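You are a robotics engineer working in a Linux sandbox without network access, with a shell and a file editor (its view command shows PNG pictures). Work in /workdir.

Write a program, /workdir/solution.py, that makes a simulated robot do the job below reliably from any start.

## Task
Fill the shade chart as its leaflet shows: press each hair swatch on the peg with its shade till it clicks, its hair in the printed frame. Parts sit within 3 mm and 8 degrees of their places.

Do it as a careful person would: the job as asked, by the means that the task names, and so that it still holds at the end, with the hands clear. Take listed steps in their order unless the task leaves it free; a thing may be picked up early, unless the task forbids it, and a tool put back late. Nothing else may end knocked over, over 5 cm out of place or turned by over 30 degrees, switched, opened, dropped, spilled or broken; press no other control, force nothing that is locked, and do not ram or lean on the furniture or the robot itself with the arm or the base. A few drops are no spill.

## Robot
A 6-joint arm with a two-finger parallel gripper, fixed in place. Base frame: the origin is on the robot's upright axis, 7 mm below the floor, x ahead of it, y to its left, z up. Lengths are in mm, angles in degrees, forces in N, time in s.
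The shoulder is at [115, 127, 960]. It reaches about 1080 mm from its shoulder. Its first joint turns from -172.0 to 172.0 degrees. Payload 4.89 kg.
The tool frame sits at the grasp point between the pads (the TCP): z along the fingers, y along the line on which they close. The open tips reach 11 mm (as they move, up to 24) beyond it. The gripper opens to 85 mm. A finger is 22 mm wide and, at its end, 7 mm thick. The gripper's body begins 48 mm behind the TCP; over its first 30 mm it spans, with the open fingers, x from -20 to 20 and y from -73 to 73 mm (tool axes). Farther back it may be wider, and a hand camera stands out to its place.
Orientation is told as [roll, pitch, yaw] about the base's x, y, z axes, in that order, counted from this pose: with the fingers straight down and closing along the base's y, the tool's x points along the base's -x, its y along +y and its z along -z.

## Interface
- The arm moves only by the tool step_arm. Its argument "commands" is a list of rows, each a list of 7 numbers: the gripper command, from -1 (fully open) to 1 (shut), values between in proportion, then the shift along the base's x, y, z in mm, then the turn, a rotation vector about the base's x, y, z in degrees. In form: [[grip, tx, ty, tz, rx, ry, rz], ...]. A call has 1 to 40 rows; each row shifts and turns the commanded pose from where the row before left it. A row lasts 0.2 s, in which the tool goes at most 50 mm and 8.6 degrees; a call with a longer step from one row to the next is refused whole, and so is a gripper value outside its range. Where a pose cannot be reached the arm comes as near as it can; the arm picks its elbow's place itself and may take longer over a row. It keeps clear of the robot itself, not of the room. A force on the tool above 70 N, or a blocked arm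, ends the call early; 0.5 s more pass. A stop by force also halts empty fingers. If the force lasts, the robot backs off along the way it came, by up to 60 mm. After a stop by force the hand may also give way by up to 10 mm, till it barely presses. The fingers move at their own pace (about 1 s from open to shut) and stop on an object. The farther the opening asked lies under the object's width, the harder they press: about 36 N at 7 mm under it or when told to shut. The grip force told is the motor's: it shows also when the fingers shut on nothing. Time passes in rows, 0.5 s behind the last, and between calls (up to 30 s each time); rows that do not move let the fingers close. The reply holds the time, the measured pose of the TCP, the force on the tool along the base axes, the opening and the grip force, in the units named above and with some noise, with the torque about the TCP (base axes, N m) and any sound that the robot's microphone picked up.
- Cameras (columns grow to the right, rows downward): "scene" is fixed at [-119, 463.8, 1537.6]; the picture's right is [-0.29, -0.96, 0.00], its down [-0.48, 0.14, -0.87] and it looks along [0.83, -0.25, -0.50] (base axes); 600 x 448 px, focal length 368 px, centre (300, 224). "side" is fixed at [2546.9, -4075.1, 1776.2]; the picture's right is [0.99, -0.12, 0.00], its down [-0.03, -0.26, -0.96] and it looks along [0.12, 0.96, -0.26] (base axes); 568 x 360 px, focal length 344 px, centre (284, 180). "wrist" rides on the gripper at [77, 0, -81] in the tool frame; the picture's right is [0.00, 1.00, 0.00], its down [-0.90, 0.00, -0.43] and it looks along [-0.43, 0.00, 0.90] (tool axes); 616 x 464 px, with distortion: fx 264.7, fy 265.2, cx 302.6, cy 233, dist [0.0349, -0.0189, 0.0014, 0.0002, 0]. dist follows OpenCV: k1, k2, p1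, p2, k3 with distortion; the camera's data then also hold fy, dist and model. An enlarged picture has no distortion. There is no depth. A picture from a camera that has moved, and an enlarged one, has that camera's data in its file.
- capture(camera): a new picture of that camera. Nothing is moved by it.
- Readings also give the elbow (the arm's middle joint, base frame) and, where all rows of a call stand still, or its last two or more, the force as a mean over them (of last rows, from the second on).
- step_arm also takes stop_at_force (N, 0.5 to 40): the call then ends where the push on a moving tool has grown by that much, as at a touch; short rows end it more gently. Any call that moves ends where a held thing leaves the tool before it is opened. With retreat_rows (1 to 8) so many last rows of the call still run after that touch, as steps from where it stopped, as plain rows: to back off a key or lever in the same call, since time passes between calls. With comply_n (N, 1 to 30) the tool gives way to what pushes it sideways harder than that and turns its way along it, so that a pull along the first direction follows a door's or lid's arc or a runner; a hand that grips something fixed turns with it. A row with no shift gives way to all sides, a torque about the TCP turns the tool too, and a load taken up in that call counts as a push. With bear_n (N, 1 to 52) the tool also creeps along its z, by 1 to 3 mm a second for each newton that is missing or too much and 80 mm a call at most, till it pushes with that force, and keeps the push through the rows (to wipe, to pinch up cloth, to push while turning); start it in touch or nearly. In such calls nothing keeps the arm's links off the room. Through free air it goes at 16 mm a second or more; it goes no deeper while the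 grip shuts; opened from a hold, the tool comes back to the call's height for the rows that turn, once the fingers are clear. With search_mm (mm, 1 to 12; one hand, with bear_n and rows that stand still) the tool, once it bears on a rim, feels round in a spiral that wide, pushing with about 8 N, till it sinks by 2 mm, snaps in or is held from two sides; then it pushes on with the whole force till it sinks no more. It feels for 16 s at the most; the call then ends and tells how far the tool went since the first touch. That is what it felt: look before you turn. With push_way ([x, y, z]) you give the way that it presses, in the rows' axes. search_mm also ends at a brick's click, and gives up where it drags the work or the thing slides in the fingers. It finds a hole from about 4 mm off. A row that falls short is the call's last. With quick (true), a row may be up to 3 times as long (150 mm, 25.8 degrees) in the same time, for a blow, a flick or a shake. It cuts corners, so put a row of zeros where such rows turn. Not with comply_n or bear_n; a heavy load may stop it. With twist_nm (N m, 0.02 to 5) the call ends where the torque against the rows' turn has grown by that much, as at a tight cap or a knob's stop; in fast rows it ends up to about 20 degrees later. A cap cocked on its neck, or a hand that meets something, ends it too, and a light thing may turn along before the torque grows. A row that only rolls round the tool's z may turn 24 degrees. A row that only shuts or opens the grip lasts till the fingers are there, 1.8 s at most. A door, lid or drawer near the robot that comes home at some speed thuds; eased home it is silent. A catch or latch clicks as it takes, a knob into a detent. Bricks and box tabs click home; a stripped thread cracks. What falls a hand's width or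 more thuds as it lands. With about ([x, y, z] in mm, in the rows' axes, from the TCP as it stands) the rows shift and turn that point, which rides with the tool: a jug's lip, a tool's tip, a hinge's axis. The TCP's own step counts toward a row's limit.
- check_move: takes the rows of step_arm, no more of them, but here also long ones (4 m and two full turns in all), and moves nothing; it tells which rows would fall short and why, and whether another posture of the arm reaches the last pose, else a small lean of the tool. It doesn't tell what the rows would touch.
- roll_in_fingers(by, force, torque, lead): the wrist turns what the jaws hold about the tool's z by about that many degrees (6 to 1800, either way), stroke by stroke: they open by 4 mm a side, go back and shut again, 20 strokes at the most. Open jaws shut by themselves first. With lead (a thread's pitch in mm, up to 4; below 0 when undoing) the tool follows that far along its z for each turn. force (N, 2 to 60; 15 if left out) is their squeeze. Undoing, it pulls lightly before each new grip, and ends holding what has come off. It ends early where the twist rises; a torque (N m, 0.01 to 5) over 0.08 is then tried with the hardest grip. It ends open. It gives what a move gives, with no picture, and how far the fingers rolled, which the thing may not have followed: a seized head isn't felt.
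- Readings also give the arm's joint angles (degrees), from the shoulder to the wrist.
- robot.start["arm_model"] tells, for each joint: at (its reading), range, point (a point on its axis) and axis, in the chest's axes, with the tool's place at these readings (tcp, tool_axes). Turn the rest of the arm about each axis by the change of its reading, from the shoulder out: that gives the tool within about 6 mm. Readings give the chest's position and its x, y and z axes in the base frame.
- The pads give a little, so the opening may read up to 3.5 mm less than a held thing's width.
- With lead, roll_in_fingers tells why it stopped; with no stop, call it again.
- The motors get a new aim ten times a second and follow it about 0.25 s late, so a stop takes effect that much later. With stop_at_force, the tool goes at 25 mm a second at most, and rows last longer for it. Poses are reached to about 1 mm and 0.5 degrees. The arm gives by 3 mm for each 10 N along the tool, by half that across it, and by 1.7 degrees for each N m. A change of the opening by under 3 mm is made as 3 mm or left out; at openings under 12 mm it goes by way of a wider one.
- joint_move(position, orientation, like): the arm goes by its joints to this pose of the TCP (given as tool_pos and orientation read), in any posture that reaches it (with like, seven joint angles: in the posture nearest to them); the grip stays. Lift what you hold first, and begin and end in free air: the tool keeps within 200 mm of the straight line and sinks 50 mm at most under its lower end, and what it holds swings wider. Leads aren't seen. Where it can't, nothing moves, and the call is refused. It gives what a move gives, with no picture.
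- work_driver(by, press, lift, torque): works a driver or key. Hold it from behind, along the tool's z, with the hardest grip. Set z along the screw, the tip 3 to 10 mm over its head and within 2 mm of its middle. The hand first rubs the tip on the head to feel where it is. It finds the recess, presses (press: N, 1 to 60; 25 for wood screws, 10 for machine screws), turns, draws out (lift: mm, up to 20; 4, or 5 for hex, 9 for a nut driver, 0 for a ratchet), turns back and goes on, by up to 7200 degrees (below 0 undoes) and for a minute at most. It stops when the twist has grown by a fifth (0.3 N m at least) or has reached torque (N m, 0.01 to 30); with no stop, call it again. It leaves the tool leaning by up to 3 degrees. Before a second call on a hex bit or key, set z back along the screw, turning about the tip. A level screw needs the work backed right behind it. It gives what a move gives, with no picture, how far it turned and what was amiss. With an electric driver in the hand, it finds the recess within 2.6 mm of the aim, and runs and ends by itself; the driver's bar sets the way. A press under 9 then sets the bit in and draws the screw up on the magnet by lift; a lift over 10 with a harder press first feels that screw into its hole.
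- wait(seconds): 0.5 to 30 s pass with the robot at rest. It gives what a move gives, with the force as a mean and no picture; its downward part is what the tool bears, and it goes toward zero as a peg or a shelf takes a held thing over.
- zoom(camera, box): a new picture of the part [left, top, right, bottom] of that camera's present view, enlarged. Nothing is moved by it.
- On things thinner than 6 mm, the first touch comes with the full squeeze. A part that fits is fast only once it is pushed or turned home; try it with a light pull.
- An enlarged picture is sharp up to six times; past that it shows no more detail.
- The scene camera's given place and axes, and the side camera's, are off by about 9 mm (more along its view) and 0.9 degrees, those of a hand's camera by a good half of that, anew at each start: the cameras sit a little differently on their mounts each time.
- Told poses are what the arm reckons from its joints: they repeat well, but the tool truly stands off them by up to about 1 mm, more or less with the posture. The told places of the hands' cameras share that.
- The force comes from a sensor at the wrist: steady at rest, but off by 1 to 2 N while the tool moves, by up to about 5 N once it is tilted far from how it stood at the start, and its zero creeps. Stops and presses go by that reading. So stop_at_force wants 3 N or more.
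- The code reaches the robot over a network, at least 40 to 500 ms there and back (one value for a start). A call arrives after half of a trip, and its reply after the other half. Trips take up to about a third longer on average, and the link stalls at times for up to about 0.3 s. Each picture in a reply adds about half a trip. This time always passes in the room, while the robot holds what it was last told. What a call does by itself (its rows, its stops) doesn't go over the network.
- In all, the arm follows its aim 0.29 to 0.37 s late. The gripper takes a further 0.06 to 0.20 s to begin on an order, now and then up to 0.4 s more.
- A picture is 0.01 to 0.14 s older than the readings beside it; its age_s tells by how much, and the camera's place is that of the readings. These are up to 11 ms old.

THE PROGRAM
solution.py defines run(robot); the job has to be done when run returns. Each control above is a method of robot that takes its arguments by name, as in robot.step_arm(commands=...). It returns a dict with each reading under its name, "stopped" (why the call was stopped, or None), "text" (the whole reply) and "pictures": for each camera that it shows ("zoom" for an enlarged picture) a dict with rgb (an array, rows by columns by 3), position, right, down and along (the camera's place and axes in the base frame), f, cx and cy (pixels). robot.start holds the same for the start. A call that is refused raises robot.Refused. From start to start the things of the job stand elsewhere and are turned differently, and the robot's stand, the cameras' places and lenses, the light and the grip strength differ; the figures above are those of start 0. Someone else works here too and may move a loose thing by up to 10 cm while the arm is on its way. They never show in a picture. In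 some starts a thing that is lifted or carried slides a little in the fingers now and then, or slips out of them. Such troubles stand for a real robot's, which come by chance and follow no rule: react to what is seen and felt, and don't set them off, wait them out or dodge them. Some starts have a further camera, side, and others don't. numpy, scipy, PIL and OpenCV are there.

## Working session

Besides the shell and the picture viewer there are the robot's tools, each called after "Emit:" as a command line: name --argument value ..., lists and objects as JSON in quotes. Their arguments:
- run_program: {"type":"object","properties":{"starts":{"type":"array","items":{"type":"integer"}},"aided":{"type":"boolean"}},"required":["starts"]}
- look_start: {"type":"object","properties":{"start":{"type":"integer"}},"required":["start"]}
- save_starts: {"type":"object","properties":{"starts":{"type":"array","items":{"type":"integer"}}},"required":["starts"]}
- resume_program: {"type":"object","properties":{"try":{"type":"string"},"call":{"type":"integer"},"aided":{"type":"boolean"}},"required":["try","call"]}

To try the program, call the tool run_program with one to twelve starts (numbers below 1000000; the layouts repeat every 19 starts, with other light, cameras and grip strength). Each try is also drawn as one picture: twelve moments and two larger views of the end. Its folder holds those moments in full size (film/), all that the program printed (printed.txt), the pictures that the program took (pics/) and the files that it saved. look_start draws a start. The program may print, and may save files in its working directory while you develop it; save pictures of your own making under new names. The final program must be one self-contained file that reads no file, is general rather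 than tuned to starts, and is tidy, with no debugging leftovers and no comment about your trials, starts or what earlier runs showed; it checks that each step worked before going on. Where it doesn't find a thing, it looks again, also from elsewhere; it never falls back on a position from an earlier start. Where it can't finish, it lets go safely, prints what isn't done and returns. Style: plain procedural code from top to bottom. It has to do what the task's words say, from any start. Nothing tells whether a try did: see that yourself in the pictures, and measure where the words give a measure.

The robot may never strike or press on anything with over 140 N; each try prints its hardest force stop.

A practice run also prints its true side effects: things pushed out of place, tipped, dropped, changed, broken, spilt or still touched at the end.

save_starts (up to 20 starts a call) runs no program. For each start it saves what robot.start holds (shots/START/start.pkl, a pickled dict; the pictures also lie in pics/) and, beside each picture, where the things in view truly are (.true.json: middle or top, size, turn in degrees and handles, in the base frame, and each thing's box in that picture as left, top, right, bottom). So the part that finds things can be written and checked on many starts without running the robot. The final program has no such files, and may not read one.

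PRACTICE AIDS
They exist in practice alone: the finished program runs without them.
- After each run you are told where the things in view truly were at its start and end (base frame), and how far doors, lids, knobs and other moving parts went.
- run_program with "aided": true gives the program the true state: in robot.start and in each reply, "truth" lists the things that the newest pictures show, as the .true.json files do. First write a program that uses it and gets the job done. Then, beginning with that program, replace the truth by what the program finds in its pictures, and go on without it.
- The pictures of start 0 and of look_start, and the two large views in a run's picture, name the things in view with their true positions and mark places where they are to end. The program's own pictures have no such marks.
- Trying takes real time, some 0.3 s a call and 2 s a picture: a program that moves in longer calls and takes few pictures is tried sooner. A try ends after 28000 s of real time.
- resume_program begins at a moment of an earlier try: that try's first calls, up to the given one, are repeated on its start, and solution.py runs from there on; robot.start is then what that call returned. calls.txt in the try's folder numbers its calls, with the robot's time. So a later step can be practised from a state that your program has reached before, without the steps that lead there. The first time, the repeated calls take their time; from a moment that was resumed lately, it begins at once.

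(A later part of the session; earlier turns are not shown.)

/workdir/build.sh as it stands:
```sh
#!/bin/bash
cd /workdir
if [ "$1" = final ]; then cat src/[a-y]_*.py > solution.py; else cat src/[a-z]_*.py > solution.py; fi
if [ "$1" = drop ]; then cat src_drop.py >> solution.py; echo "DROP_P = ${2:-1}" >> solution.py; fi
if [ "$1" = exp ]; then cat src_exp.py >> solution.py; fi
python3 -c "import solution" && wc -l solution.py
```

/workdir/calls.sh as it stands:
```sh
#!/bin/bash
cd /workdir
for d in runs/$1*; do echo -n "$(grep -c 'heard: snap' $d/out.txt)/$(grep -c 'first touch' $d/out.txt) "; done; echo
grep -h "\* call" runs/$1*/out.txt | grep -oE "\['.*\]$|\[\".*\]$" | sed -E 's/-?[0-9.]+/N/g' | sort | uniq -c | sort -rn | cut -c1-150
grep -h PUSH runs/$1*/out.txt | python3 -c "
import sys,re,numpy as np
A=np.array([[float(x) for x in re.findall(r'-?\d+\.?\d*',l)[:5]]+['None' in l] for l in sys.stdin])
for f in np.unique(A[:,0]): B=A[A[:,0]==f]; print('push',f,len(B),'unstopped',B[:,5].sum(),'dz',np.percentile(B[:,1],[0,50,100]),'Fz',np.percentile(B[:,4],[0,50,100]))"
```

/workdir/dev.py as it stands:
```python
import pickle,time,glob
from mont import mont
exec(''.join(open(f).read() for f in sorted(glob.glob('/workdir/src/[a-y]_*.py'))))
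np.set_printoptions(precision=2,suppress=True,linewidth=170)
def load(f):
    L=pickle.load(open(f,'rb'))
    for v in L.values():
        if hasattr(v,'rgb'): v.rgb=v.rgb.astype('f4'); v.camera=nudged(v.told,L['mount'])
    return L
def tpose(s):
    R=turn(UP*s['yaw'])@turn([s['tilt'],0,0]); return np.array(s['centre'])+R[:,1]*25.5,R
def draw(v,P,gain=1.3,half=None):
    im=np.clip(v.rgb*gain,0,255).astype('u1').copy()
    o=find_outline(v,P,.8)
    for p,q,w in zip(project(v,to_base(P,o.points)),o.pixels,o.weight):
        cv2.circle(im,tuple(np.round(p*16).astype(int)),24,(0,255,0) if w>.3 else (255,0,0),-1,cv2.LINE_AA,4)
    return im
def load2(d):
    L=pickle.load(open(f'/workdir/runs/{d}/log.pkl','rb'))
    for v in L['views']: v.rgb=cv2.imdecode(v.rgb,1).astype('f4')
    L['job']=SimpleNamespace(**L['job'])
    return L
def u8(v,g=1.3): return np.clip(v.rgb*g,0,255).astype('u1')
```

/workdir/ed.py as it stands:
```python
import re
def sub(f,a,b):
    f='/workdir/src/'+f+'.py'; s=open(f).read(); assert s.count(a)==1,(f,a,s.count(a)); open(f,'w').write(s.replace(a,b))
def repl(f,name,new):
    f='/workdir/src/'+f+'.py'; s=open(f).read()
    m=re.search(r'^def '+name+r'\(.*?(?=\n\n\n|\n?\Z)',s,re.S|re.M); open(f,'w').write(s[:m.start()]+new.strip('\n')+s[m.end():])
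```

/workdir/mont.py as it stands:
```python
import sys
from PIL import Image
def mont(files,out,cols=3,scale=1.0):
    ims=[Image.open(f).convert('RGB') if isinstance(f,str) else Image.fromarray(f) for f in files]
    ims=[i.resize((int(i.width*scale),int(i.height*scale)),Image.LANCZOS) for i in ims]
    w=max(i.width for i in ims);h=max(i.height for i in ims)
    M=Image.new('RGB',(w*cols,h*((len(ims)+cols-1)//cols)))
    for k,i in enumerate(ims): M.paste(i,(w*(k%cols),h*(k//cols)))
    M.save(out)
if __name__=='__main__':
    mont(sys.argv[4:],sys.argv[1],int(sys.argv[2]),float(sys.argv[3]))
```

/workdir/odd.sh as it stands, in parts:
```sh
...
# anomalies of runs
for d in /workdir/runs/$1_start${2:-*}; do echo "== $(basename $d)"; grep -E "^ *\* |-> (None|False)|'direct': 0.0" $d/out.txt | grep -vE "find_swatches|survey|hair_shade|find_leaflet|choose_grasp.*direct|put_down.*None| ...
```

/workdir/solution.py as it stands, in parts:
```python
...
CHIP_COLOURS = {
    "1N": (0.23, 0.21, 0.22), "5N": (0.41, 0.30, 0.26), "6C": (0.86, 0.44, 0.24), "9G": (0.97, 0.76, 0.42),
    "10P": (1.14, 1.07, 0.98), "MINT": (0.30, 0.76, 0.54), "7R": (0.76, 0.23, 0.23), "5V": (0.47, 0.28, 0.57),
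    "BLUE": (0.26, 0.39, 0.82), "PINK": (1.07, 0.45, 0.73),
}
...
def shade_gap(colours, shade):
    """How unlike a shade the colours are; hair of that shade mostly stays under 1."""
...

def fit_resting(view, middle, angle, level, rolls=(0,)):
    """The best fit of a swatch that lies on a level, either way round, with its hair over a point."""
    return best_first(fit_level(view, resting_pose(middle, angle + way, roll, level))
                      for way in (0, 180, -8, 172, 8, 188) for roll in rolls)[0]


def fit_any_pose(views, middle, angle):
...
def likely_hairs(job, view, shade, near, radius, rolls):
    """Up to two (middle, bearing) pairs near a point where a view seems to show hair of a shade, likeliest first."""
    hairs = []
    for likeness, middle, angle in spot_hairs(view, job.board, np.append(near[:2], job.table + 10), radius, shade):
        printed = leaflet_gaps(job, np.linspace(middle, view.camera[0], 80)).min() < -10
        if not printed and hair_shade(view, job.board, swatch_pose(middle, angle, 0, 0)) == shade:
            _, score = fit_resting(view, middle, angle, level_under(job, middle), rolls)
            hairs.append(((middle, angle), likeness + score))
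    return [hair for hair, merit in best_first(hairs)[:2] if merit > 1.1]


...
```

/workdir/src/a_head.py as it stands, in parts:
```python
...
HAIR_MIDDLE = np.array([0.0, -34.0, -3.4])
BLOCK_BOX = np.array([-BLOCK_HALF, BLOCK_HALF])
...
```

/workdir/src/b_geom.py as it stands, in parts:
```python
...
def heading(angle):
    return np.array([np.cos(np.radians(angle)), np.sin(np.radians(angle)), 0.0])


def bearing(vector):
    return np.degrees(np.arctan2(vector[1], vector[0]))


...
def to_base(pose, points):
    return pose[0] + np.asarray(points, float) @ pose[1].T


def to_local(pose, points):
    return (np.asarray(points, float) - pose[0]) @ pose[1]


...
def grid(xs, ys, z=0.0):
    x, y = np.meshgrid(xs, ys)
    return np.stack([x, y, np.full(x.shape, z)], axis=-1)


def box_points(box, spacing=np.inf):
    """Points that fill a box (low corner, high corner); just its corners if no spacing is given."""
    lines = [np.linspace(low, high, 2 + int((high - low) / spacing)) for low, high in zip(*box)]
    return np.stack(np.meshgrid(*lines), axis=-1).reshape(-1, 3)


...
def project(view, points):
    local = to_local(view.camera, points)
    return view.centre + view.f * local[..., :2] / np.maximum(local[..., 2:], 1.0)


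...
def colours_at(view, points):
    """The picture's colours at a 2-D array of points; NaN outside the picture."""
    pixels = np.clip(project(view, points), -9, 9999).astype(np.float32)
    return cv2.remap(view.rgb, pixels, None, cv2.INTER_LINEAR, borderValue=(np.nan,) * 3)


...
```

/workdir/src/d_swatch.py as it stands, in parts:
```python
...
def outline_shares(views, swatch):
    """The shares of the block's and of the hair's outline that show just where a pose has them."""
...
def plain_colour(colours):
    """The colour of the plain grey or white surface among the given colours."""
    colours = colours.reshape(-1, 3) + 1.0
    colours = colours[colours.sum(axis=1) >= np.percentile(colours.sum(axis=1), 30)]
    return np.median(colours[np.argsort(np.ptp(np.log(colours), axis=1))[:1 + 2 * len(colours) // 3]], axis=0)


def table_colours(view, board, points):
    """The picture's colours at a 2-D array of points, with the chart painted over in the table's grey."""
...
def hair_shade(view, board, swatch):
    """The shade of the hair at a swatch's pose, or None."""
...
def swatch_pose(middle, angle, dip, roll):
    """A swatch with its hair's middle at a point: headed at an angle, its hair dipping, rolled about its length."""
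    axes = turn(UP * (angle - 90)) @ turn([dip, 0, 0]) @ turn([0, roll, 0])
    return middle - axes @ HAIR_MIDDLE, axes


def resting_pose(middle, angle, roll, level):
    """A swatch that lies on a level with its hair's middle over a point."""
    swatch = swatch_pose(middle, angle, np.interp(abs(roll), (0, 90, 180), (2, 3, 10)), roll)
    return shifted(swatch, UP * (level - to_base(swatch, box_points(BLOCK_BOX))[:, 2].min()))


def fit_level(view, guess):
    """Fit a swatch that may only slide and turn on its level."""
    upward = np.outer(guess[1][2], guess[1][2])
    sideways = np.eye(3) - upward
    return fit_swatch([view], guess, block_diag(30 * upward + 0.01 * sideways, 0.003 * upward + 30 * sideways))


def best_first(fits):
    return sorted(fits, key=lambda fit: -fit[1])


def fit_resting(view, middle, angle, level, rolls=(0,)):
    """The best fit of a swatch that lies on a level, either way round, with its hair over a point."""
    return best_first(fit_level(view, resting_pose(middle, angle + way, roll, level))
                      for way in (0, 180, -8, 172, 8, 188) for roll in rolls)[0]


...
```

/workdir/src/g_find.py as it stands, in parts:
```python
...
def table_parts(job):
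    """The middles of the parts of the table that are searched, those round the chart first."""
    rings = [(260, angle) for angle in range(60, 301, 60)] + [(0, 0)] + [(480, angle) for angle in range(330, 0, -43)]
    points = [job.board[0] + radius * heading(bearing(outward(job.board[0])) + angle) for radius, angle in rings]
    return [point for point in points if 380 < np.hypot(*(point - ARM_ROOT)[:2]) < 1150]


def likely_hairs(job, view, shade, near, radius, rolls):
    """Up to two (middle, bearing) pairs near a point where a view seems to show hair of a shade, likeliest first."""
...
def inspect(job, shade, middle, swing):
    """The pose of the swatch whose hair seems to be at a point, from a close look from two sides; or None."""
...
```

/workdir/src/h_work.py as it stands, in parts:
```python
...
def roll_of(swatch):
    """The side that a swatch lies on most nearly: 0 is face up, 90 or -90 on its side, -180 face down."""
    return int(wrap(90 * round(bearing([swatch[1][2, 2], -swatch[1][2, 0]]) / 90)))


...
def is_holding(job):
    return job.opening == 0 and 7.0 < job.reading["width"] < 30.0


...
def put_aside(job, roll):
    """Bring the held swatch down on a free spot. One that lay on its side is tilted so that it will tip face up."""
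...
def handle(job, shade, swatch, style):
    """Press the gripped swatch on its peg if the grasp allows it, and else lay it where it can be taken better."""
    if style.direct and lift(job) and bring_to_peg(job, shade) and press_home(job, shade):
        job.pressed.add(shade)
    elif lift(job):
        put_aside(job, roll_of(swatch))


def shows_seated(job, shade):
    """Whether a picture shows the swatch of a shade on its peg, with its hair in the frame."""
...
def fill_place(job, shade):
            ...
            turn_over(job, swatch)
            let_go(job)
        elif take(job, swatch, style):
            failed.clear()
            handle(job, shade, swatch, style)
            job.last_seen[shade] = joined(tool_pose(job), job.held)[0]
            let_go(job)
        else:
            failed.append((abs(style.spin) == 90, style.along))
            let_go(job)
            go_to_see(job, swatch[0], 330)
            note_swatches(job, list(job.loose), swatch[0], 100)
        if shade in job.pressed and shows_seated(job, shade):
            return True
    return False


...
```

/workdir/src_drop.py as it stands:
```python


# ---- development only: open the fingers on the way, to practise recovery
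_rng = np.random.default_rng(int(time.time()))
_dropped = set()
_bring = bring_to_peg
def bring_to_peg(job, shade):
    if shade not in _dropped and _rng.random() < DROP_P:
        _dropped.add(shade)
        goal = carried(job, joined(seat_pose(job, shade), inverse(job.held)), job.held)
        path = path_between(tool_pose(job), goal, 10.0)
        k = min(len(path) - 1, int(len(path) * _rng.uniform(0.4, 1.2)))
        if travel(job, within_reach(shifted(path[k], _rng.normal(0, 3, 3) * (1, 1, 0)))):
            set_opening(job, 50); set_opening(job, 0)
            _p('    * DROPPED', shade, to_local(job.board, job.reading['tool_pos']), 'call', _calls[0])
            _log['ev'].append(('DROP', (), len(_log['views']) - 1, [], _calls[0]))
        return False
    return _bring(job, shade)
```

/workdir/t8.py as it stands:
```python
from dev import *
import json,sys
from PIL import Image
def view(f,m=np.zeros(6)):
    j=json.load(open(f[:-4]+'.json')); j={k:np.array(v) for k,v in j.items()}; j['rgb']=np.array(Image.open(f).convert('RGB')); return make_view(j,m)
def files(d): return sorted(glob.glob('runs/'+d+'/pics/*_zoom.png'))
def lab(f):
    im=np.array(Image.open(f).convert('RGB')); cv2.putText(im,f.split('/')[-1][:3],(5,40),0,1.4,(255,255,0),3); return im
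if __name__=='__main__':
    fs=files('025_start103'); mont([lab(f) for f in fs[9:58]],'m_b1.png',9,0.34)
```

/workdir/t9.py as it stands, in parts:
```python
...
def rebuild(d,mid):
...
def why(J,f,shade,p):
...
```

View /workdir/m_b2.png

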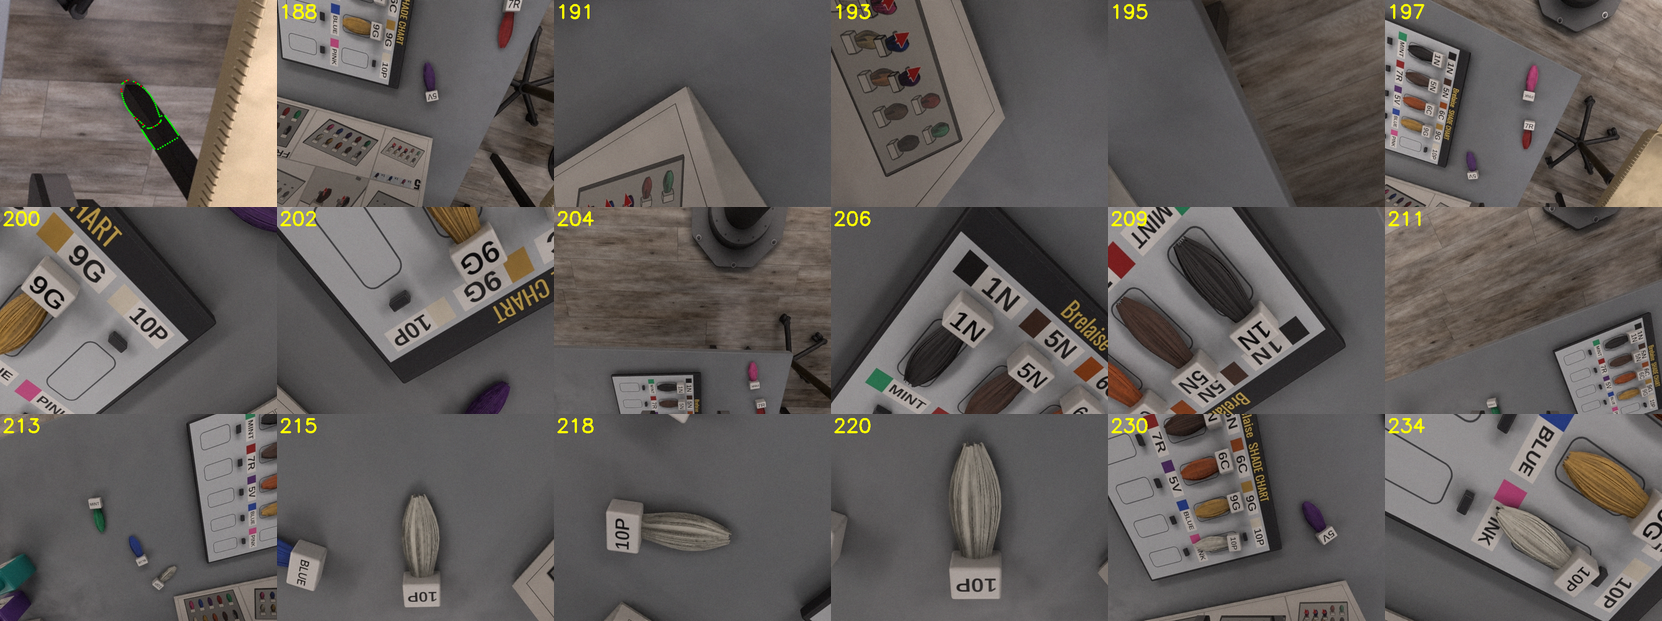

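```bash
cd /workdir && cat > t11.py <<'E'
from t9 import *
import os
J=rebuild('025_start106',[246,675,759]); print(J.leaflet[0])
P='runs/025_start106/pics/%s_zoom.png'
why(J,P%'053','10P',[445,841])
for n in '054 055 056 057 061 076 077 078'.split():
    c=view(P%n,J.mount); mid=np.array([438,836,J.table+10])
    if np.abs(project(c,mid)-[308,232]).max()<60:
        sw,s=fit_resting(c,mid,38,J.table); print(n,s,outline_shares([c],sw),hair_shade(c,J.board,sw))
def block(view,board,sw):
    eye=to_local(sw,view.camera[0])
    pts=box_points(BLOCK_BOX*0.8,1.2)[None]
    around = to_base(sw, HAIR_MIDDLE) + grid(*[np.arange(-45.0, 46.0, 3.0)] * 2)
    c=colours_at(view,to_base(sw,pts))/plain_colour(table_colours(view, board, around))
    return np.percentile(np.nan_to_num(c.min(axis=-1)),[50,80])
c,sw,b=pickle.load(open('fp103.pkl','rb')); print('fp',block(c,b,sw))
R={}
for d in sorted(glob.glob('runs/01[79]*')+glob.glob('runs/02[0-4]*')):
    L=load2(d[5:]); ev=L['ev']
    for i,e in enumerate(ev):
        if e[0]=='hair_shade' and e[1] and e[4]:
            k=e[1][-1]; v=L['views'][e[2]]; B,Q=e[3][:2]
            if k in('hover_over','shows_seated','inspect') or (k=='note_swatches' and ev[i-1][0]=='fit_resting' and ev[i-1][4][0] is Q):
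                s=[x for x in ev[:i] if x[0] in('fit_level','fit_resting','fit_any_pose')][-1][4][1]
                R.setdefault(k,[]).append((*block(v,B,Q).round(2),round(s,2),d[5:],e[2],e[4]))
for k,r in R.items():
    print(k,len(r),np.percentile([x[:3] for x in r],[0,1,10,50,100],axis=0).T)
    for x in sorted(r,key=lambda x:x[1])[:4]: print('   ',*x)
print([(float(x[2]),x[5]) for x in sorted(R['note_swatches'],key=lambda x:x[2])[:16]])
E
python3 t11.py
```

```text
[200.42 892.9  748.42]
053_zoom.png px [672.98 131.84]
 part [497.05 740.68 762.42] 2
     0.64 [495.05 788.68 758.42] 24 leaf 143.0 10P [1.77 1.7  1.64] 0.88 fit 0.37
     0.57 [567.05 834.68 758.42] 48 leaf 168.0 10P [1.24 1.19 1.13] 0.73 fit 0.37
054 0.9737103174603174 [np.float64(0.9791666666666666), np.float64(0.9682539682539683)] 10P
061 0.9469086021505376 [np.float64(0.9583333333333334), np.float64(0.9354838709677419)] 10P
fp [0.18 0.22]
note_swatches 423 [[1.24 1.39 1.55 1.64 1.87]
 [1.52 1.57 1.61 1.68 1.91]
 [0.8  0.83 0.94 0.98 1.  ]]
    1.47 1.52 0.95 017_start14 14 9G
    1.52 1.57 0.97 019_start20 10 5N
    1.54 1.57 0.97 019_start21 19 9G
    1.54 1.57 1.0 019_start24 18 5V
hover_over 796 [[0.54 0.64 1.43 1.61 2.38]
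 [1.28 1.44 1.58 1.66 2.44]
 [0.71 0.79 0.94 0.98 1.  ]]
    0.8 1.28 0.98 019_start28 38 6C
    0.76 1.32 0.97 019_start29 39 6C
    0.8 1.32 0.97 022_start47 59 6C
    0.62 1.35 0.98 022_start40 181 PINK
inspect 812 [[0.94 1.29 1.48 1.62 2.44]
 [1.32 1.51 1.6  1.69 2.51]
 [0.74 0.78 0.89 0.97 1.  ]]
    1.28 1.32 0.97 017_start15 79 10P
    1.28 1.32 0.97 017_start15 79 10P
    1.43 1.47 0.98 022_start40 103 7R
    1.43 1.47 0.98 022_start40 103 7R
shows_seated 848 [[1.25 1.48 1.62 1.78 2.06]
 [1.57 1.6  1.67 1.83 2.08]
 [0.85 0.89 0.95 0.98 1.  ]]
    1.48 1.57 0.97 020_start31 36 1N
    1.57 1.58 1.0 019_start26 60 MINT
    1.49 1.58 0.92 019_start30 37 1N
    1.56 1.58 0.96 019_start30 68 MINT
[(0.8, '7R'), (0.8, '9G'), (0.81, '5N'), (0.82, '10P'), (0.83, '7R'), (0.83, '9G'), (0.84, '9G'), (0.85, '7R'), (0.85, '9G'), (0.87, '5V'), (0.87, '6C'), (0.88, '6C'), (0.88, 'PINK'), (0.89, 'PINK'), (0.89, '7R'), (0.89, 'PINK')]
```

```bash
cd /workdir && cat > t12.py <<'E'
from t9 import *
J=rebuild('025_start106',[246,675,759])
P='runs/025_start106/pics/%s_zoom.png'
print([(n,round(float(view(P%n).f))) for n in '048 050 051 053 054 055 056 057 060 061 074 076 077 078'.split()])
ims=[]
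for w,c,k in (('050','054',4),('060','061',5)):
    why(J,P%w,'10P',[445,841])
    for mid,ang in likely_hairs(J,view(P%w,J.mount),'10P',table_parts(J)[k],220,(0,)):
        v=view(P%c,J.mount); sw,s=fit_resting(v,mid,ang,J.table); print('close',mid,ang,s,sw[0],to_base(sw,HAIR_MIDDLE),bearing(sw[1][:,1]),hair_shade(v,J.board,sw))
E
python3 t12.py
```

```text
[('048', 432), ('050', 449), ('051', 1330), ('053', 1328), ('054', 1320), ('055', 1326), ('056', 1324), ('057', 1322), ('060', 440), ('061', 1322), ('074', 433), ('076', 466), ('077', 1318), ('078', 1318)]
050_zoom.png px [395.83 332.18]
 part [497.05 740.68 762.42] 8
   * 0.9 [433.05 830.68 758.42] 42 leaf 77.0 10P [1.34 1.27 1.16] 0.28 fit 0.6
     0.77 [281.05 898.68 758.42] 6 leaf 3.0 10P [1.47 1.38 1.29] 0.2 fit 0.43
     0.67 [493.05 788.68 758.42] 18 leaf 142.0 10P [1.54 1.47 1.42] 0.71 fit 0.46
     0.66 [407.05 908.68 758.42] 6 leaf 0.0 10P [1.55 1.46 1.37] 0.31 fit 0.46
     0.63 [567.05 834.68 758.42] 42 leaf 168.0 10P [1.28 1.22 1.17] 0.74 fit 0.38
   * 0.62 [467.05 858.68 758.42] 120 leaf 73.0 10P [1.49 1.42 1.36] 0.69 fit 0.45
     0.62 [565.05 646.68 758.42] 12 leaf 290.0 10P [1.58 1.52 1.46] 0.75 fit 0.29
     0.6 [453.05 762.68 758.42] 174 leaf 148.0 10P [1.26 1.19 1.15] 0.75 fit 0.48
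close [433.05 830.68 758.42] 42 0.5342261904761905 [462.08 853.29 757.73] [434.95 833.02 753.14] 36.7624693007734 10P
close [281.05 898.68 758.42] 6 0.0 [314.73 902.22 757.73] [281.05 898.68 753.14] 6.0 None
060_zoom.png px [188.58 447.33]
 part [245.49 674.99 762.42] 8
   * 0.9 [433.49 828.99 758.42] 42 leaf 78.0 10P [1.24 1.19 1.08] 0.47 fit 0.43
     0.74 [303.49 894.99 758.42] 174 leaf 8.0 10P [1.46 1.38 1.3 ] 0.35 fit 0.21
     0.68 [ 35.49 872.99 758.42] 0 leaf 15.0 10P [1.43 1.35 1.25] 0.22 fit 0.29
     0.66 [153.49 768.99 758.42] 96 leaf 121.0 10P [1.63 1.59 1.49] 0.66 fit 0.43
     0.65 [273.49 894.99 758.42] 6 leaf 6.0 10P [1.49 1.41 1.33] 0.43 fit 0.25
     0.63 [453.49 758.99 758.42] 162 leaf 151.0 10P [1.44 1.38 1.33] 0.77 fit 0.41
     0.6 [463.49 484.99 758.42] 0 leaf 400.0 10P [1.03 0.96 0.89] 0.79 fit 0.26
     0.6 [187.49 884.99 758.42] 6 leaf 11.0 10P [1.44 1.37 1.31] 0.63 fit 0.27
close [433.49 828.99 758.42] 42 0.6273521505376345 [462.62 851.57 757.73] [435.06 831.9  753.14] 35.51828870791367 10P
```

```bash
cd /workdir && cat > t13.py <<'E'
from dev import *
from multiprocessing import Pool
SH=(-4,0,4,7)
def white(view,board,sw):
    around = to_base(sw, HAIR_MIDDLE) + grid(*[np.arange(-45.0, 46.0, 3.0)] * 2)
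    c=colours_at(view,to_base(sw,box_points(BLOCK_BOX*0.8,1.2)[None]))/plain_colour(table_colours(view, board, around))
    return np.percentile(np.nan_to_num(c.min(axis=-1)),80)
def one(d):
    L=load2(d[5:]); out=[]; cand=[]; ev=L['ev']
    for i,e in enumerate(ev):
        if e[0]!='fit_resting': continue
        v=L['views'][e[2]]; mid,ang,lev=e[3][:3]
        if e[1][-1]=='note_swatches' and len(e[3])==3:
            F=[best_first(fit_level(v,resting_pose(mid+s*heading(ang+w),ang+w,0,lev)) for w in (0,180,-8,172,8,188))[0] for s in SH]
            b=best_first(F)[0][0]
            out.append([f[1] for f in F]+[white(v,v.board,b),(to_base(b,HAIR_MIDDLE)-mid)@b[1][:,1]])
        if e[1][-1]=='search_for':
            nxt=[x for x in ev[i:i+40] if x[0]=='inspect' and np.allclose(x[3][1][:2],mid[:2])]
            if nxt: cand.append((nxt[0][4] is not None,max(white(v,v.board,swatch_pose(mid,ang+w,0,0)) for w in (0,180)),white(v,v.board,e[4][0]),e[4][1]))
    return out,cand
R=Pool(4).map(one,sorted(glob.glob('runs/01[79]*')+glob.glob('runs/02[0-4]*')))
A=np.array(sum([r[0] for r in R],[])); C=np.array(sum([r[1] for r in R],[]))
true=A[:,:4].max(1)>0.8; print(len(A),true.sum(),'along',np.percentile(A[true,5],[0,1,10,50,90,99,100]))
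for cols in ([1],[1,2],[1,3],[0,1,2],[0,1,2,3]): s=A[:,cols].max(1); print([SH[c] for c in cols],'miss',(s[true]<=.8).sum(),'<.9',(s[true]<.9).sum(),'false top',np.sort(s[~true])[-5:])
print('white of true',np.sort(A[true,4])[:5],'false with white',np.sort(A[~true&(A[:,4]>1.1),:4].max(1))[-6:])
for t in (1,0): print('cand',t,(C[:,0]==t).sum(),np.percentile(C[C[:,0]==t,1:],[0,1,5,50,100],axis=0).T if (C[:,0]==t).any() else '')
E
OMP_NUM_THREADS=1 python3 t13.py
```

```text
696 438 along [-8.6  -4.21 -0.32  0.96  3.14  7.12 12.79]
[0] miss 15 <.9 32 false top [0.75 0.75 0.76 0.77 0.78]
[0, 4] miss 7 <.9 24 false top [0.77 0.77 0.77 0.78 0.8 ]
[0, 7] miss 3 <.9 23 false top [0.77 0.78 0.79 0.79 0.79]
[-4, 0, 4] miss 4 <.9 21 false top [0.77 0.78 0.78 0.8  0.8 ]
[-4, 0, 4, 7] miss 0 <.9 20 false top [0.78 0.79 0.79 0.8  0.8 ]
white of true [0.19 1.49 1.52 1.57 1.57] false with white [0.73 0.73 0.74 0.75 0.79 0.79]
cand 1 406 [[1.53 1.57 1.59 1.7  2.89]
 [1.17 1.54 1.59 1.69 2.86]
 [0.44 0.51 0.57 0.9  1.  ]]
cand 0 6 [[0.65 0.65 0.65 1.45 2.16]
 [0.73 0.73 0.74 1.27 1.87]
 [0.33 0.33 0.34 0.61 0.75]]
```

```bash
cd /workdir && cat > t14.py <<'E'
from dev import *
from multiprocessing import Pool
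def one(d):
    L=load2(d[5:]); out=[]
    for e in L['ev']:
        if e[0]=='fit_resting' and e[1][-1]=='note_swatches' and len(e[3])==3 and e[4][1]<0.9:
            v=L['views'][e[2]]; mid,ang,lev=e[3][:3]
            b,s=best_first(fit_level(v,resting_pose(mid+s*heading(ang+w),ang+w,0,lev)) for w in (0,180,-8,172,8,188) for s in (-5,0,6))[0]
            if .7<s<.9:
                im=draw(v,b); c=np.clip(project(v,mid),130,[486,334]).astype(int); im=im[c[1]-130:c[1]+130,c[0]-130:c[0]+130].copy(); cv2.putText(im,'%.2f'%s,(3,22),0,.8,(255,255,0),2); out.append(im)
    return out
R=sum(Pool(4).map(one,sorted(glob.glob('runs/01[79]*')+glob.glob('runs/02[0-4]*'))),[])
print(len(R)); mont(R[::2][:24],'m_b3.png',8,0.7)
E
OMP_NUM_THREADS=1 python3 t14.py
```

```text
44
```

View /workdir/m_b3.png

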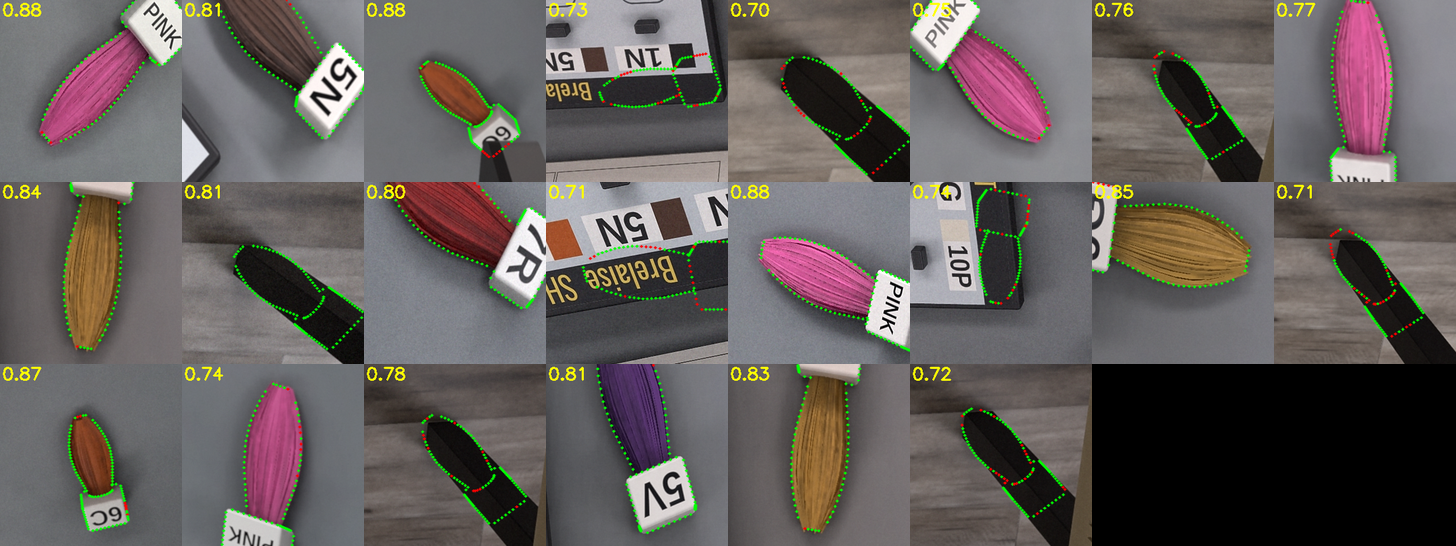

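```bash
cd /workdir && python3 - <<'E'
from ed import *
repl('d_swatch','hair_shade','''
def swatch_shade(view, board, swatch):
    """The shade of the swatch at a pose; None where its block is not white or its hair has none of the shades."""
    hair, block = (colours_at(view, to_base(swatch, box_points(core, 0.7)[None]))[0]
                   for core in (HAIR_MIDDLE + [(-4, -14, -3), (4, 8, 3)], 0.8 * BLOCK_BOX))
    around = to_base(swatch, HAIR_MIDDLE) + grid(*[np.arange(-45.0, 46.0, 3.0)] * 2)
    grey = plain_colour(table_colours(view, board, around))
    if np.isnan(hair).mean() > 0.5 or (block < 1.1 * grey).any(axis=1).mean() > 0.8:
        return None
    colour = np.nanmedian(hair, axis=0) / grey
    shade = min(CHIP_COLOURS, key=lambda name: shade_gap(colour, name))
    return shade if shade_gap(colour, shade) < 2.2 else None
''')
repl('d_swatch','fit_resting','''
def fit_resting(view, middle, angle, level, rolls=(0,)):
    """The best fit of a swatch that lies on a level, either way round, with its hair over a point."""
    return best_first(fit_level(view, resting_pose(middle + shift * heading(angle + way), angle + way, roll, level))
                      for way, shift, roll in product((0, 180, -8, 172, 8, 188), (0, 6, -5), rolls))[0]
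''')
sub('g_find','''        if not printed and hair_shade(view, job.board, swatch_pose(middle, angle, 0, 0)) == shade:
''','''        either_way = [swatch_shade(view, job.board, swatch_pose(middle, angle + way, 0, 0)) for way in (0, 180)]
        if shade in either_way and not printed:
''')
E
sed -i 's/hair_shade/swatch_shade/g' src/*.py t9.py story.py; ./build.sh final; awk 'length>120' solution.py
cat > t15.py <<'E'
from t9 import *
from multiprocessing import Pool
def one(d):
    L=load2(d[5:]); J=L['job']; out=[]
    first={}
    for e in L['ev']:
        if e[0]=='choose_grasp': first.setdefault(e[3][0],e[3][1])
    n0=0; hits={s:[] for s in first}; false=0
    for e in L['ev']:
        if e[0]=='note_swatches' and e[1]==('survey',):
            near=e[3][0]; w=[v for v in L['views'][n0:e[2]+1] if v.where[-1:]==('note_swatches',)][0]; n0=e[2]+1; J.board=w.board
            for s in first:
                for mid,ang in likely_hairs(J,w,s,near,220,(0,)):
                    if np.linalg.norm(mid-to_base(first[s],HAIR_MIDDLE))<18: hits[s].append(w.n)
                    else: false+=1
    return d[5:],[s for s in hits if not hits[s]],false,sum(map(len,hits.values()))
if __name__=='__main__':
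    J=rebuild('025_start106',[246,675,759]); P='runs/025_start106/pics/%s_zoom.png'
    for mid,ang in likely_hairs(J,view(P%'050',J.mount),'10P',table_parts(J)[4],220,(0,))[:1]:
        v=view(P%'054',J.mount); sw,s=fit_resting(v,mid,ang,J.table); print('106',s,swatch_shade(v,J.board,sw))
    c,sw,b=pickle.load(open('fp103.pkl','rb')); print('103',swatch_shade(c,b,sw))
    R=Pool(4).map(one,sorted(glob.glob('runs/019*')+glob.glob('runs/02[0-4]*')))
    print([r[:2] for r in R if r[1]],sum(r[2] for r in R),sum(r[3] for r in R),len(R))
E
OMP_NUM_THREADS=1 python3 t15.py
```

```text
1338 solution.py
106 0.9737103174603174 10P
103 None
Still running in the background as job /tmp/bash_jobs.1000/bf49d8f626d0 (pid 7512).
```

```bash
cd /workdir && ps -o pid,stat,time,cmd -g $(cat /tmp/bash_jobs.1000/bf49d8f626d0/pid) 2>/dev/null | head; ps aux | grep t15 | awk '{print $2,$3,$8,$10}'
```

```text
  PID STAT     TIME CMD
7524 0.6 Sl 0:03
7526 49.8 R 4:49
7527 49.7 R 4:49
7528 48.7 S 4:42
7529 49.8 R 4:49
7554 0.0 R 0:00
```

```bash
cat /tmp/bash_jobs.1000/bf49d8f626d0/std*; cd /workdir; ./build.sh drop 0.5
```

```text
1338 solution.py
106 0.9737103174603174 10P
103 None
[] 169 697 37
1423 solution.py
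```

```bash
cd /workdir && python3 - <<'E'
from ed import *
sub('h_work','''        put_aside(job, roll_of(swatch))
''','''        put_aside(job, roll_of(swatch))
    if not is_holding(job):
        print(f"Swatch {shade} slipped out of the fingers.")
''')
sub('h_work','''            failed.append(''','''            print(f"The grip on swatch {shade} missed.")
            failed.append(''')
E
./build.sh drop 0.6
```

```text
1426 solution.py
```

Emit:
run_program --starts '[103,106,60,64]'

```text
start 103: the program ran to its end; ended at 945 s after 475 calls; force stops 0; side effects: none; picture: runs/027_start103/film.png
truly, at the start (base frame, mm): shade chart board middle [337.0, 626.0, 746.0], turned -7.0 degrees; hair swatch middle [533.0, 695.0, 743.0], turned 17.0 degrees; hair swatch middle [128.0, 741.0, 743.0], turned -112.0 degrees; hair swatch middle [651.0, 680.0, 743.0], turned 73.0 degrees; hair swatch middle [157.0, 643.0, 743.0], turned 164.0 degrees; hair swatch middle [661.0, 791.0, 743.0], turned -70.0 degrees; hair swatch middle [309.0, 460.0, 743.0], turned -62.0 degrees; hair swatch middle [120.0, 495.0, 743.0], turned -26.0 degrees; hair swatch middle [82.0, 832.0, 743.0], turned -77.0 degrees; hair swatch middle [552.0, 488.0, 743.0], turned -7.0 degrees; hair swatch middle [65.0, 607.0, 743.0], turned -89.0 degrees; shade chart leaflet middle [355.0, 891.0, 867.0], turned -5.0 degrees
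truly, at the end (base frame, mm): shade chart board middle [337.0, 625.0, 746.0], turned -7.0 degrees; hair swatch middle [242.0, 674.0, 758.0], turned -7.0 degrees; hair swatch middle [292.0, 668.0, 758.0], turned -6.0 degrees; hair swatch middle [341.0, 662.0, 758.0], turned -7.0 degrees; hair swatch middle [391.0, 656.0, 758.0], turned -7.0 degrees; hair swatch middle [441.0, 650.0, 758.0], turned -6.0 degrees; hair swatch middle [230.0, 578.0, 758.0], turned -7.0 degrees; hair swatch middle [280.0, 572.0, 758.0], turned -7.0 degrees; hair swatch middle [330.0, 566.0, 758.0], turned -7.0 degrees; hair swatch middle [379.0, 560.0, 758.0], turned -7.0 degrees; hair swatch middle [429.0, 554.0, 758.0], turned -7.0 degrees; shade chart leaflet middle [355.0, 891.0, 867.0], turned -5.0 degrees
Swatch 6C slipped out of the fingers.
Swatch 10P slipped out of the fingers.
Swatch 10P slipped out of the fingers.
Swatch MINT slipped out of the fingers.
Swatch 7R slipped out of the fingers.
Swatch BLUE slipped out of the fingers.
Swatch PINK slipped out of the fingers.
Swatch PINK slipped out of the fingers.
The chart is filled.

start 106: the program ran to its end; ended at 871 s after 481 calls; force stops 0; side effects: none; picture: runs/027_start106/film.png
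truly, at the start (base frame, mm): shade chart board middle [246.0, 675.0, 759.0], turned 96.0 degrees; hair swatch middle [440.0, 737.0, 757.0], turned -17.0 degrees; hair swatch middle [-17.0, 754.0, 757.0], turned -162.0 degrees; hair swatch middle [583.0, 816.0, 757.0], turned 40.0 degrees; hair swatch middle [76.0, 598.0, 757.0], turned 96.0 degrees; hair swatch middle [445.0, 841.0, 757.0], turned -52.0 degrees; hair swatch middle [567.0, 673.0, 757.0], turned 175.0 degrees; hair swatch middle [-31.0, 629.0, 757.0], turned -161.0 degrees; hair swatch middle [62.0, 762.0, 757.0], turned 31.0 degrees; hair swatch middle [500.0, 763.0, 757.0], turned 15.0 degrees; hair swatch middle [14.0, 524.0, 757.0], turned 16.0 degrees
truly, at the end (base frame, mm): shade chart board middle [246.0, 676.0, 759.0], turned 96.0 degrees; hair swatch middle [221.0, 573.0, 771.0], turned 96.0 degrees; hair swatch middle [215.0, 622.0, 771.0], turned 96.0 degrees; hair swatch middle [210.0, 672.0, 771.0], turned 96.0 degrees; hair swatch middle [205.0, 722.0, 771.0], turned 96.0 degrees; hair swatch middle [199.0, 772.0, 771.0], turned 96.0 degrees; hair swatch middle [316.0, 583.0, 771.0], turned 96.0 degrees; hair swatch middle [311.0, 633.0, 771.0], turned 96.0 degrees; hair swatch middle [305.0, 682.0, 771.0], turned 96.0 degrees; hair swatch middle [300.0, 732.0, 771.0], turned 96.0 degrees; hair swatch middle [295.0, 782.0, 771.0], turned 96.0 degrees; shade chart leaflet middle [212.0, 984.0, 881.0], turned 5.0 degrees
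Swatch 1N slipped out of the fingers.
Swatch 5N slipped out of the fingers.
Swatch 6C slipped out of the fingers.
Swatch 6C slipped out of the fingers.
The grip on swatch 9G missed.
Swatch 9G slipped out of the fingers.
Swatch MINT slipped out of the fingers.
Swatch 7R slipped out of the fingers.
Swatch 5V slipped out of the fingers.
The chart is filled.

start 60: the program ran to its end; ended at 771 s after 426 calls; force stops 0; side effects: none; picture: runs/027_start60/film.png
truly, at the start (base frame, mm): shade chart board middle [242.0, 680.0, 749.0], turned 7.0 degrees; hair swatch middle [535.0, 815.0, 747.0], turned 153.0 degrees; hair swatch middle [-32.0, 739.0, 747.0], turned -63.0 degrees; hair swatch middle [438.0, 770.0, 747.0], turned -148.0 degrees; hair swatch middle [79.0, 493.0, 747.0], turned 156.0 degrees; hair swatch middle [459.0, 631.0, 747.0], turned 124.0 degrees; hair swatch middle [557.0, 612.0, 747.0], turned 108.0 degrees; hair swatch middle [-42.0, 656.0, 747.0], turned 41.0 degrees; hair swatch middle [19.0, 594.0, 747.0], turned 100.0 degrees; hair swatch middle [380.0, 524.0, 747.0], turned 65.0 degrees; hair swatch middle [216.0, 496.0, 747.0], turned 144.0 degrees
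truly, at the end (base frame, mm): shade chart board middle [242.0, 679.0, 749.0], turned 8.0 degrees; hair swatch middle [138.0, 702.0, 762.0], turned 7.0 degrees; hair swatch middle [188.0, 709.0, 762.0], turned 8.0 degrees; hair swatch middle [238.0, 715.0, 762.0], turned 7.0 degrees; hair swatch middle [287.0, 722.0, 762.0], turned 7.0 degrees; hair swatch middle [336.0, 729.0, 762.0], turned 7.0 degrees; hair swatch middle [151.0, 607.0, 762.0], turned 7.0 degrees; hair swatch middle [200.0, 614.0, 762.0], turned 7.0 degrees; hair swatch middle [250.0, 620.0, 762.0], turned 7.0 degrees; hair swatch middle [300.0, 627.0, 762.0], turned 7.0 degrees; hair swatch middle [349.0, 633.0, 762.0], turned 8.0 degrees; shade chart leaflet middle [218.0, 935.0, 871.0], turned 6.0 degrees
Swatch 1N slipped out of the fingers.
Swatch 5N slipped out of the fingers.
The grip on swatch 5N missed.
Swatch 6C slipped out of the fingers.
Swatch 9G slipped out of the fingers.
Swatch MINT slipped out of the fingers.
Swatch 7R slipped out of the fingers.
Swatch 5V slipped out of the fingers.
The chart is filled.

start 64: the program ran to its end; ended at 775 s after 453 calls; force stops 0; side effects: none; picture: runs/027_start64/film.png
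truly, at the start (base frame, mm): shade chart board middle [623.0, 299.0, 752.0], turned -45.0 degrees; hair swatch middle [835.0, 205.0, 750.0], turned 51.0 degrees; hair swatch middle [496.0, 436.0, 750.0], turned -60.0 degrees; hair swatch middle [578.0, 61.0, 750.0], turned -119.0 degrees; hair swatch middle [384.0, 290.0, 750.0], turned -59.0 degrees; hair swatch middle [928.0, 167.0, 750.0], turned -1.0 degrees; hair swatch middle [809.0, 87.0, 750.0], turned 155.0 degrees; hair swatch middle [564.0, 599.0, 750.0], turned 67.0 degrees; hair swatch middle [428.0, 379.0, 750.0], turned -16.0 degrees; hair swatch middle [668.0, 82.0, 750.0], turned 90.0 degrees; hair swatch middle [456.0, 500.0, 750.0], turned -174.0 degrees; shade chart leaflet middle [825.0, 441.0, 874.0], turned -46.0 degrees
truly, at the end (base frame, mm): shade chart board middle [623.0, 298.0, 752.0], turned -45.0 degrees; hair swatch middle [578.0, 395.0, 765.0], turned -45.0 degrees; hair swatch middle [614.0, 360.0, 765.0], turned -45.0 degrees; hair swatch middle [649.0, 324.0, 765.0], turned -45.0 degrees; hair swatch middle [684.0, 289.0, 765.0], turned -45.0 degrees; hair swatch middle [720.0, 254.0, 765.0], turned -45.0 degrees; hair swatch middle [510.0, 327.0, 765.0], turned -45.0 degrees; hair swatch middle [546.0, 292.0, 765.0], turned -45.0 degrees; hair swatch middle [581.0, 256.0, 765.0], turned -45.0 degrees; hair swatch middle [616.0, 221.0, 765.0], turned -45.0 degrees; hair swatch middle [652.0, 186.0, 765.0], turned -45.0 degrees; shade chart leaflet middle [825.0, 441.0, 874.0], turned -46.0 degrees
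Swatch 1N slipped out of the fingers.
Swatch 5N slipped out of the fingers.
Swatch 6C slipped out of the fingers.
Swatch 10P slipped out of the fingers.
Swatch 7R slipped out of the fingers.
Swatch 5V slipped out of the fingers.
Swatch 5V slipped out of the fingers.
Swatch BLUE slipped out of the fingers.
Swatch PINK slipped out of the fingers.
The chart is filled.
```

```bash
cd /workdir && ./calls.sh 027 | head -1; for d in runs/027*; do echo $d $(grep -c DROPPED $d/out.txt) $(grep -c "inspect.*-> None" $d/out.txt) $(grep "^fill_place" $d/out.txt | awk '{print $2":"$4}' | tr '\n' ' '); done; python3 story.py 027 2>&1 | grep -E "==|FAIL|NO|.{260}" | cut -c1-400
```

```text
10/0 10/3 10/2 10/0 
runs/027_start103 5 0 1N:True 5N:True 6C:True 9G:True 10P:True MINT:True 7R:True 5V:True BLUE:True PINK:True
runs/027_start106 6 0 1N:True 5N:True 6C:True 9G:True 10P:True MINT:True 7R:True 5V:True BLUE:True PINK:True
runs/027_start60 7 0 1N:True 5N:True 6C:True 9G:True 10P:True MINT:True 7R:True 5V:True BLUE:True PINK:True
runs/027_start64 7 0 1N:True 5N:True 6C:True 9G:True 10P:True MINT:True 7R:True 5V:True BLUE:True PINK:True
== runs/027_start103
MINT OK G(ri1.5 D) BRING_TO_PEG-FAIL69 LIFT-FAIL69 I72(97/97 r0 d2 h22) G(ri1.5 D) ok
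PINK OK G(ri1.5 D) drop@404 I113(91/78 r-90 d1 h26) G(pi12 ri14) rest I117(100/74 r-0 d0 h9) G(ri1.5 D) LIFT-FAIL118 LIFT-FAIL118 I121(100/80 r-1 d1 h9) G(ri1.5 D) ok
== runs/027_start106
1N OK G(ri1.5 D) LIFT-FAIL32 I35(100/96 r0 d1 h9) G(ri1.5 D) ok
6C OK G(ro-15 ri4.5) rest I51(100/95 r-0 d2 h9) G(ri1.5 D) drop@141 I55(98/98 r0 d2 h23) G(ri8 D) BRING_TO_PEG-FAIL58 LIFT-FAIL58 I61(99/97 r2 d5 h24) G(ri1.5 D) ok
9G OK G(ri1.5 D) TAKE-FAIL66 I72(100/92 r-1 d1 h9) G(ri1.5 D) drop@210 I76(89/85 r-93 d3 h26) G(ro5 ri14) rest I80(100/93 r-1 d1 h9) G(ri1.5 D) ok
== runs/027_start60
5N OK G(ri1.5 D) drop@93 I46(95/98 r149 d16 h29) G(pi3 ro-10 al-34) rest I50(100/86 r89 d2 h12) G(ri10) TAKE-FAIL51 I57(100/83 r89 d2 h12) G(ri10) rest I61(99/96 r-1 d2 h9) G(ri1.5 D) ok
== runs/027_start64
6C OK G(ri1.5 D) HOVER_OVER-FAIL47 I50(100/94 r1 d2 h9) G(ri1.5 D) drop@144 I54(100/94 r-176 d16 h29) G(ri4.5) rest I58(100/99 r180 d12 h11) turn_over I63(100/92 r2 d1 h9) G(ri1.5 D) ok
BLUE OK G(sp8 ri1.5 D) LIFT-FAIL104 I107(92/97 r-0 d2 h23) G(ri1.5 D) okException ignored on flushing sys.stdout:
BrokenPipeError: [Errno 32] Broken pipe
```

```bash
cd /workdir && ./build.sh final && wc -l solution.py && awk 'length>120' solution.py | wc -l && python3 -m py_compile solution.py && grep -n -i -E "debug|open\(|inject|pickle|np\.save|imwrite" solution.py
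```

```text
1341 solution.py
1341 solution.py
0
```

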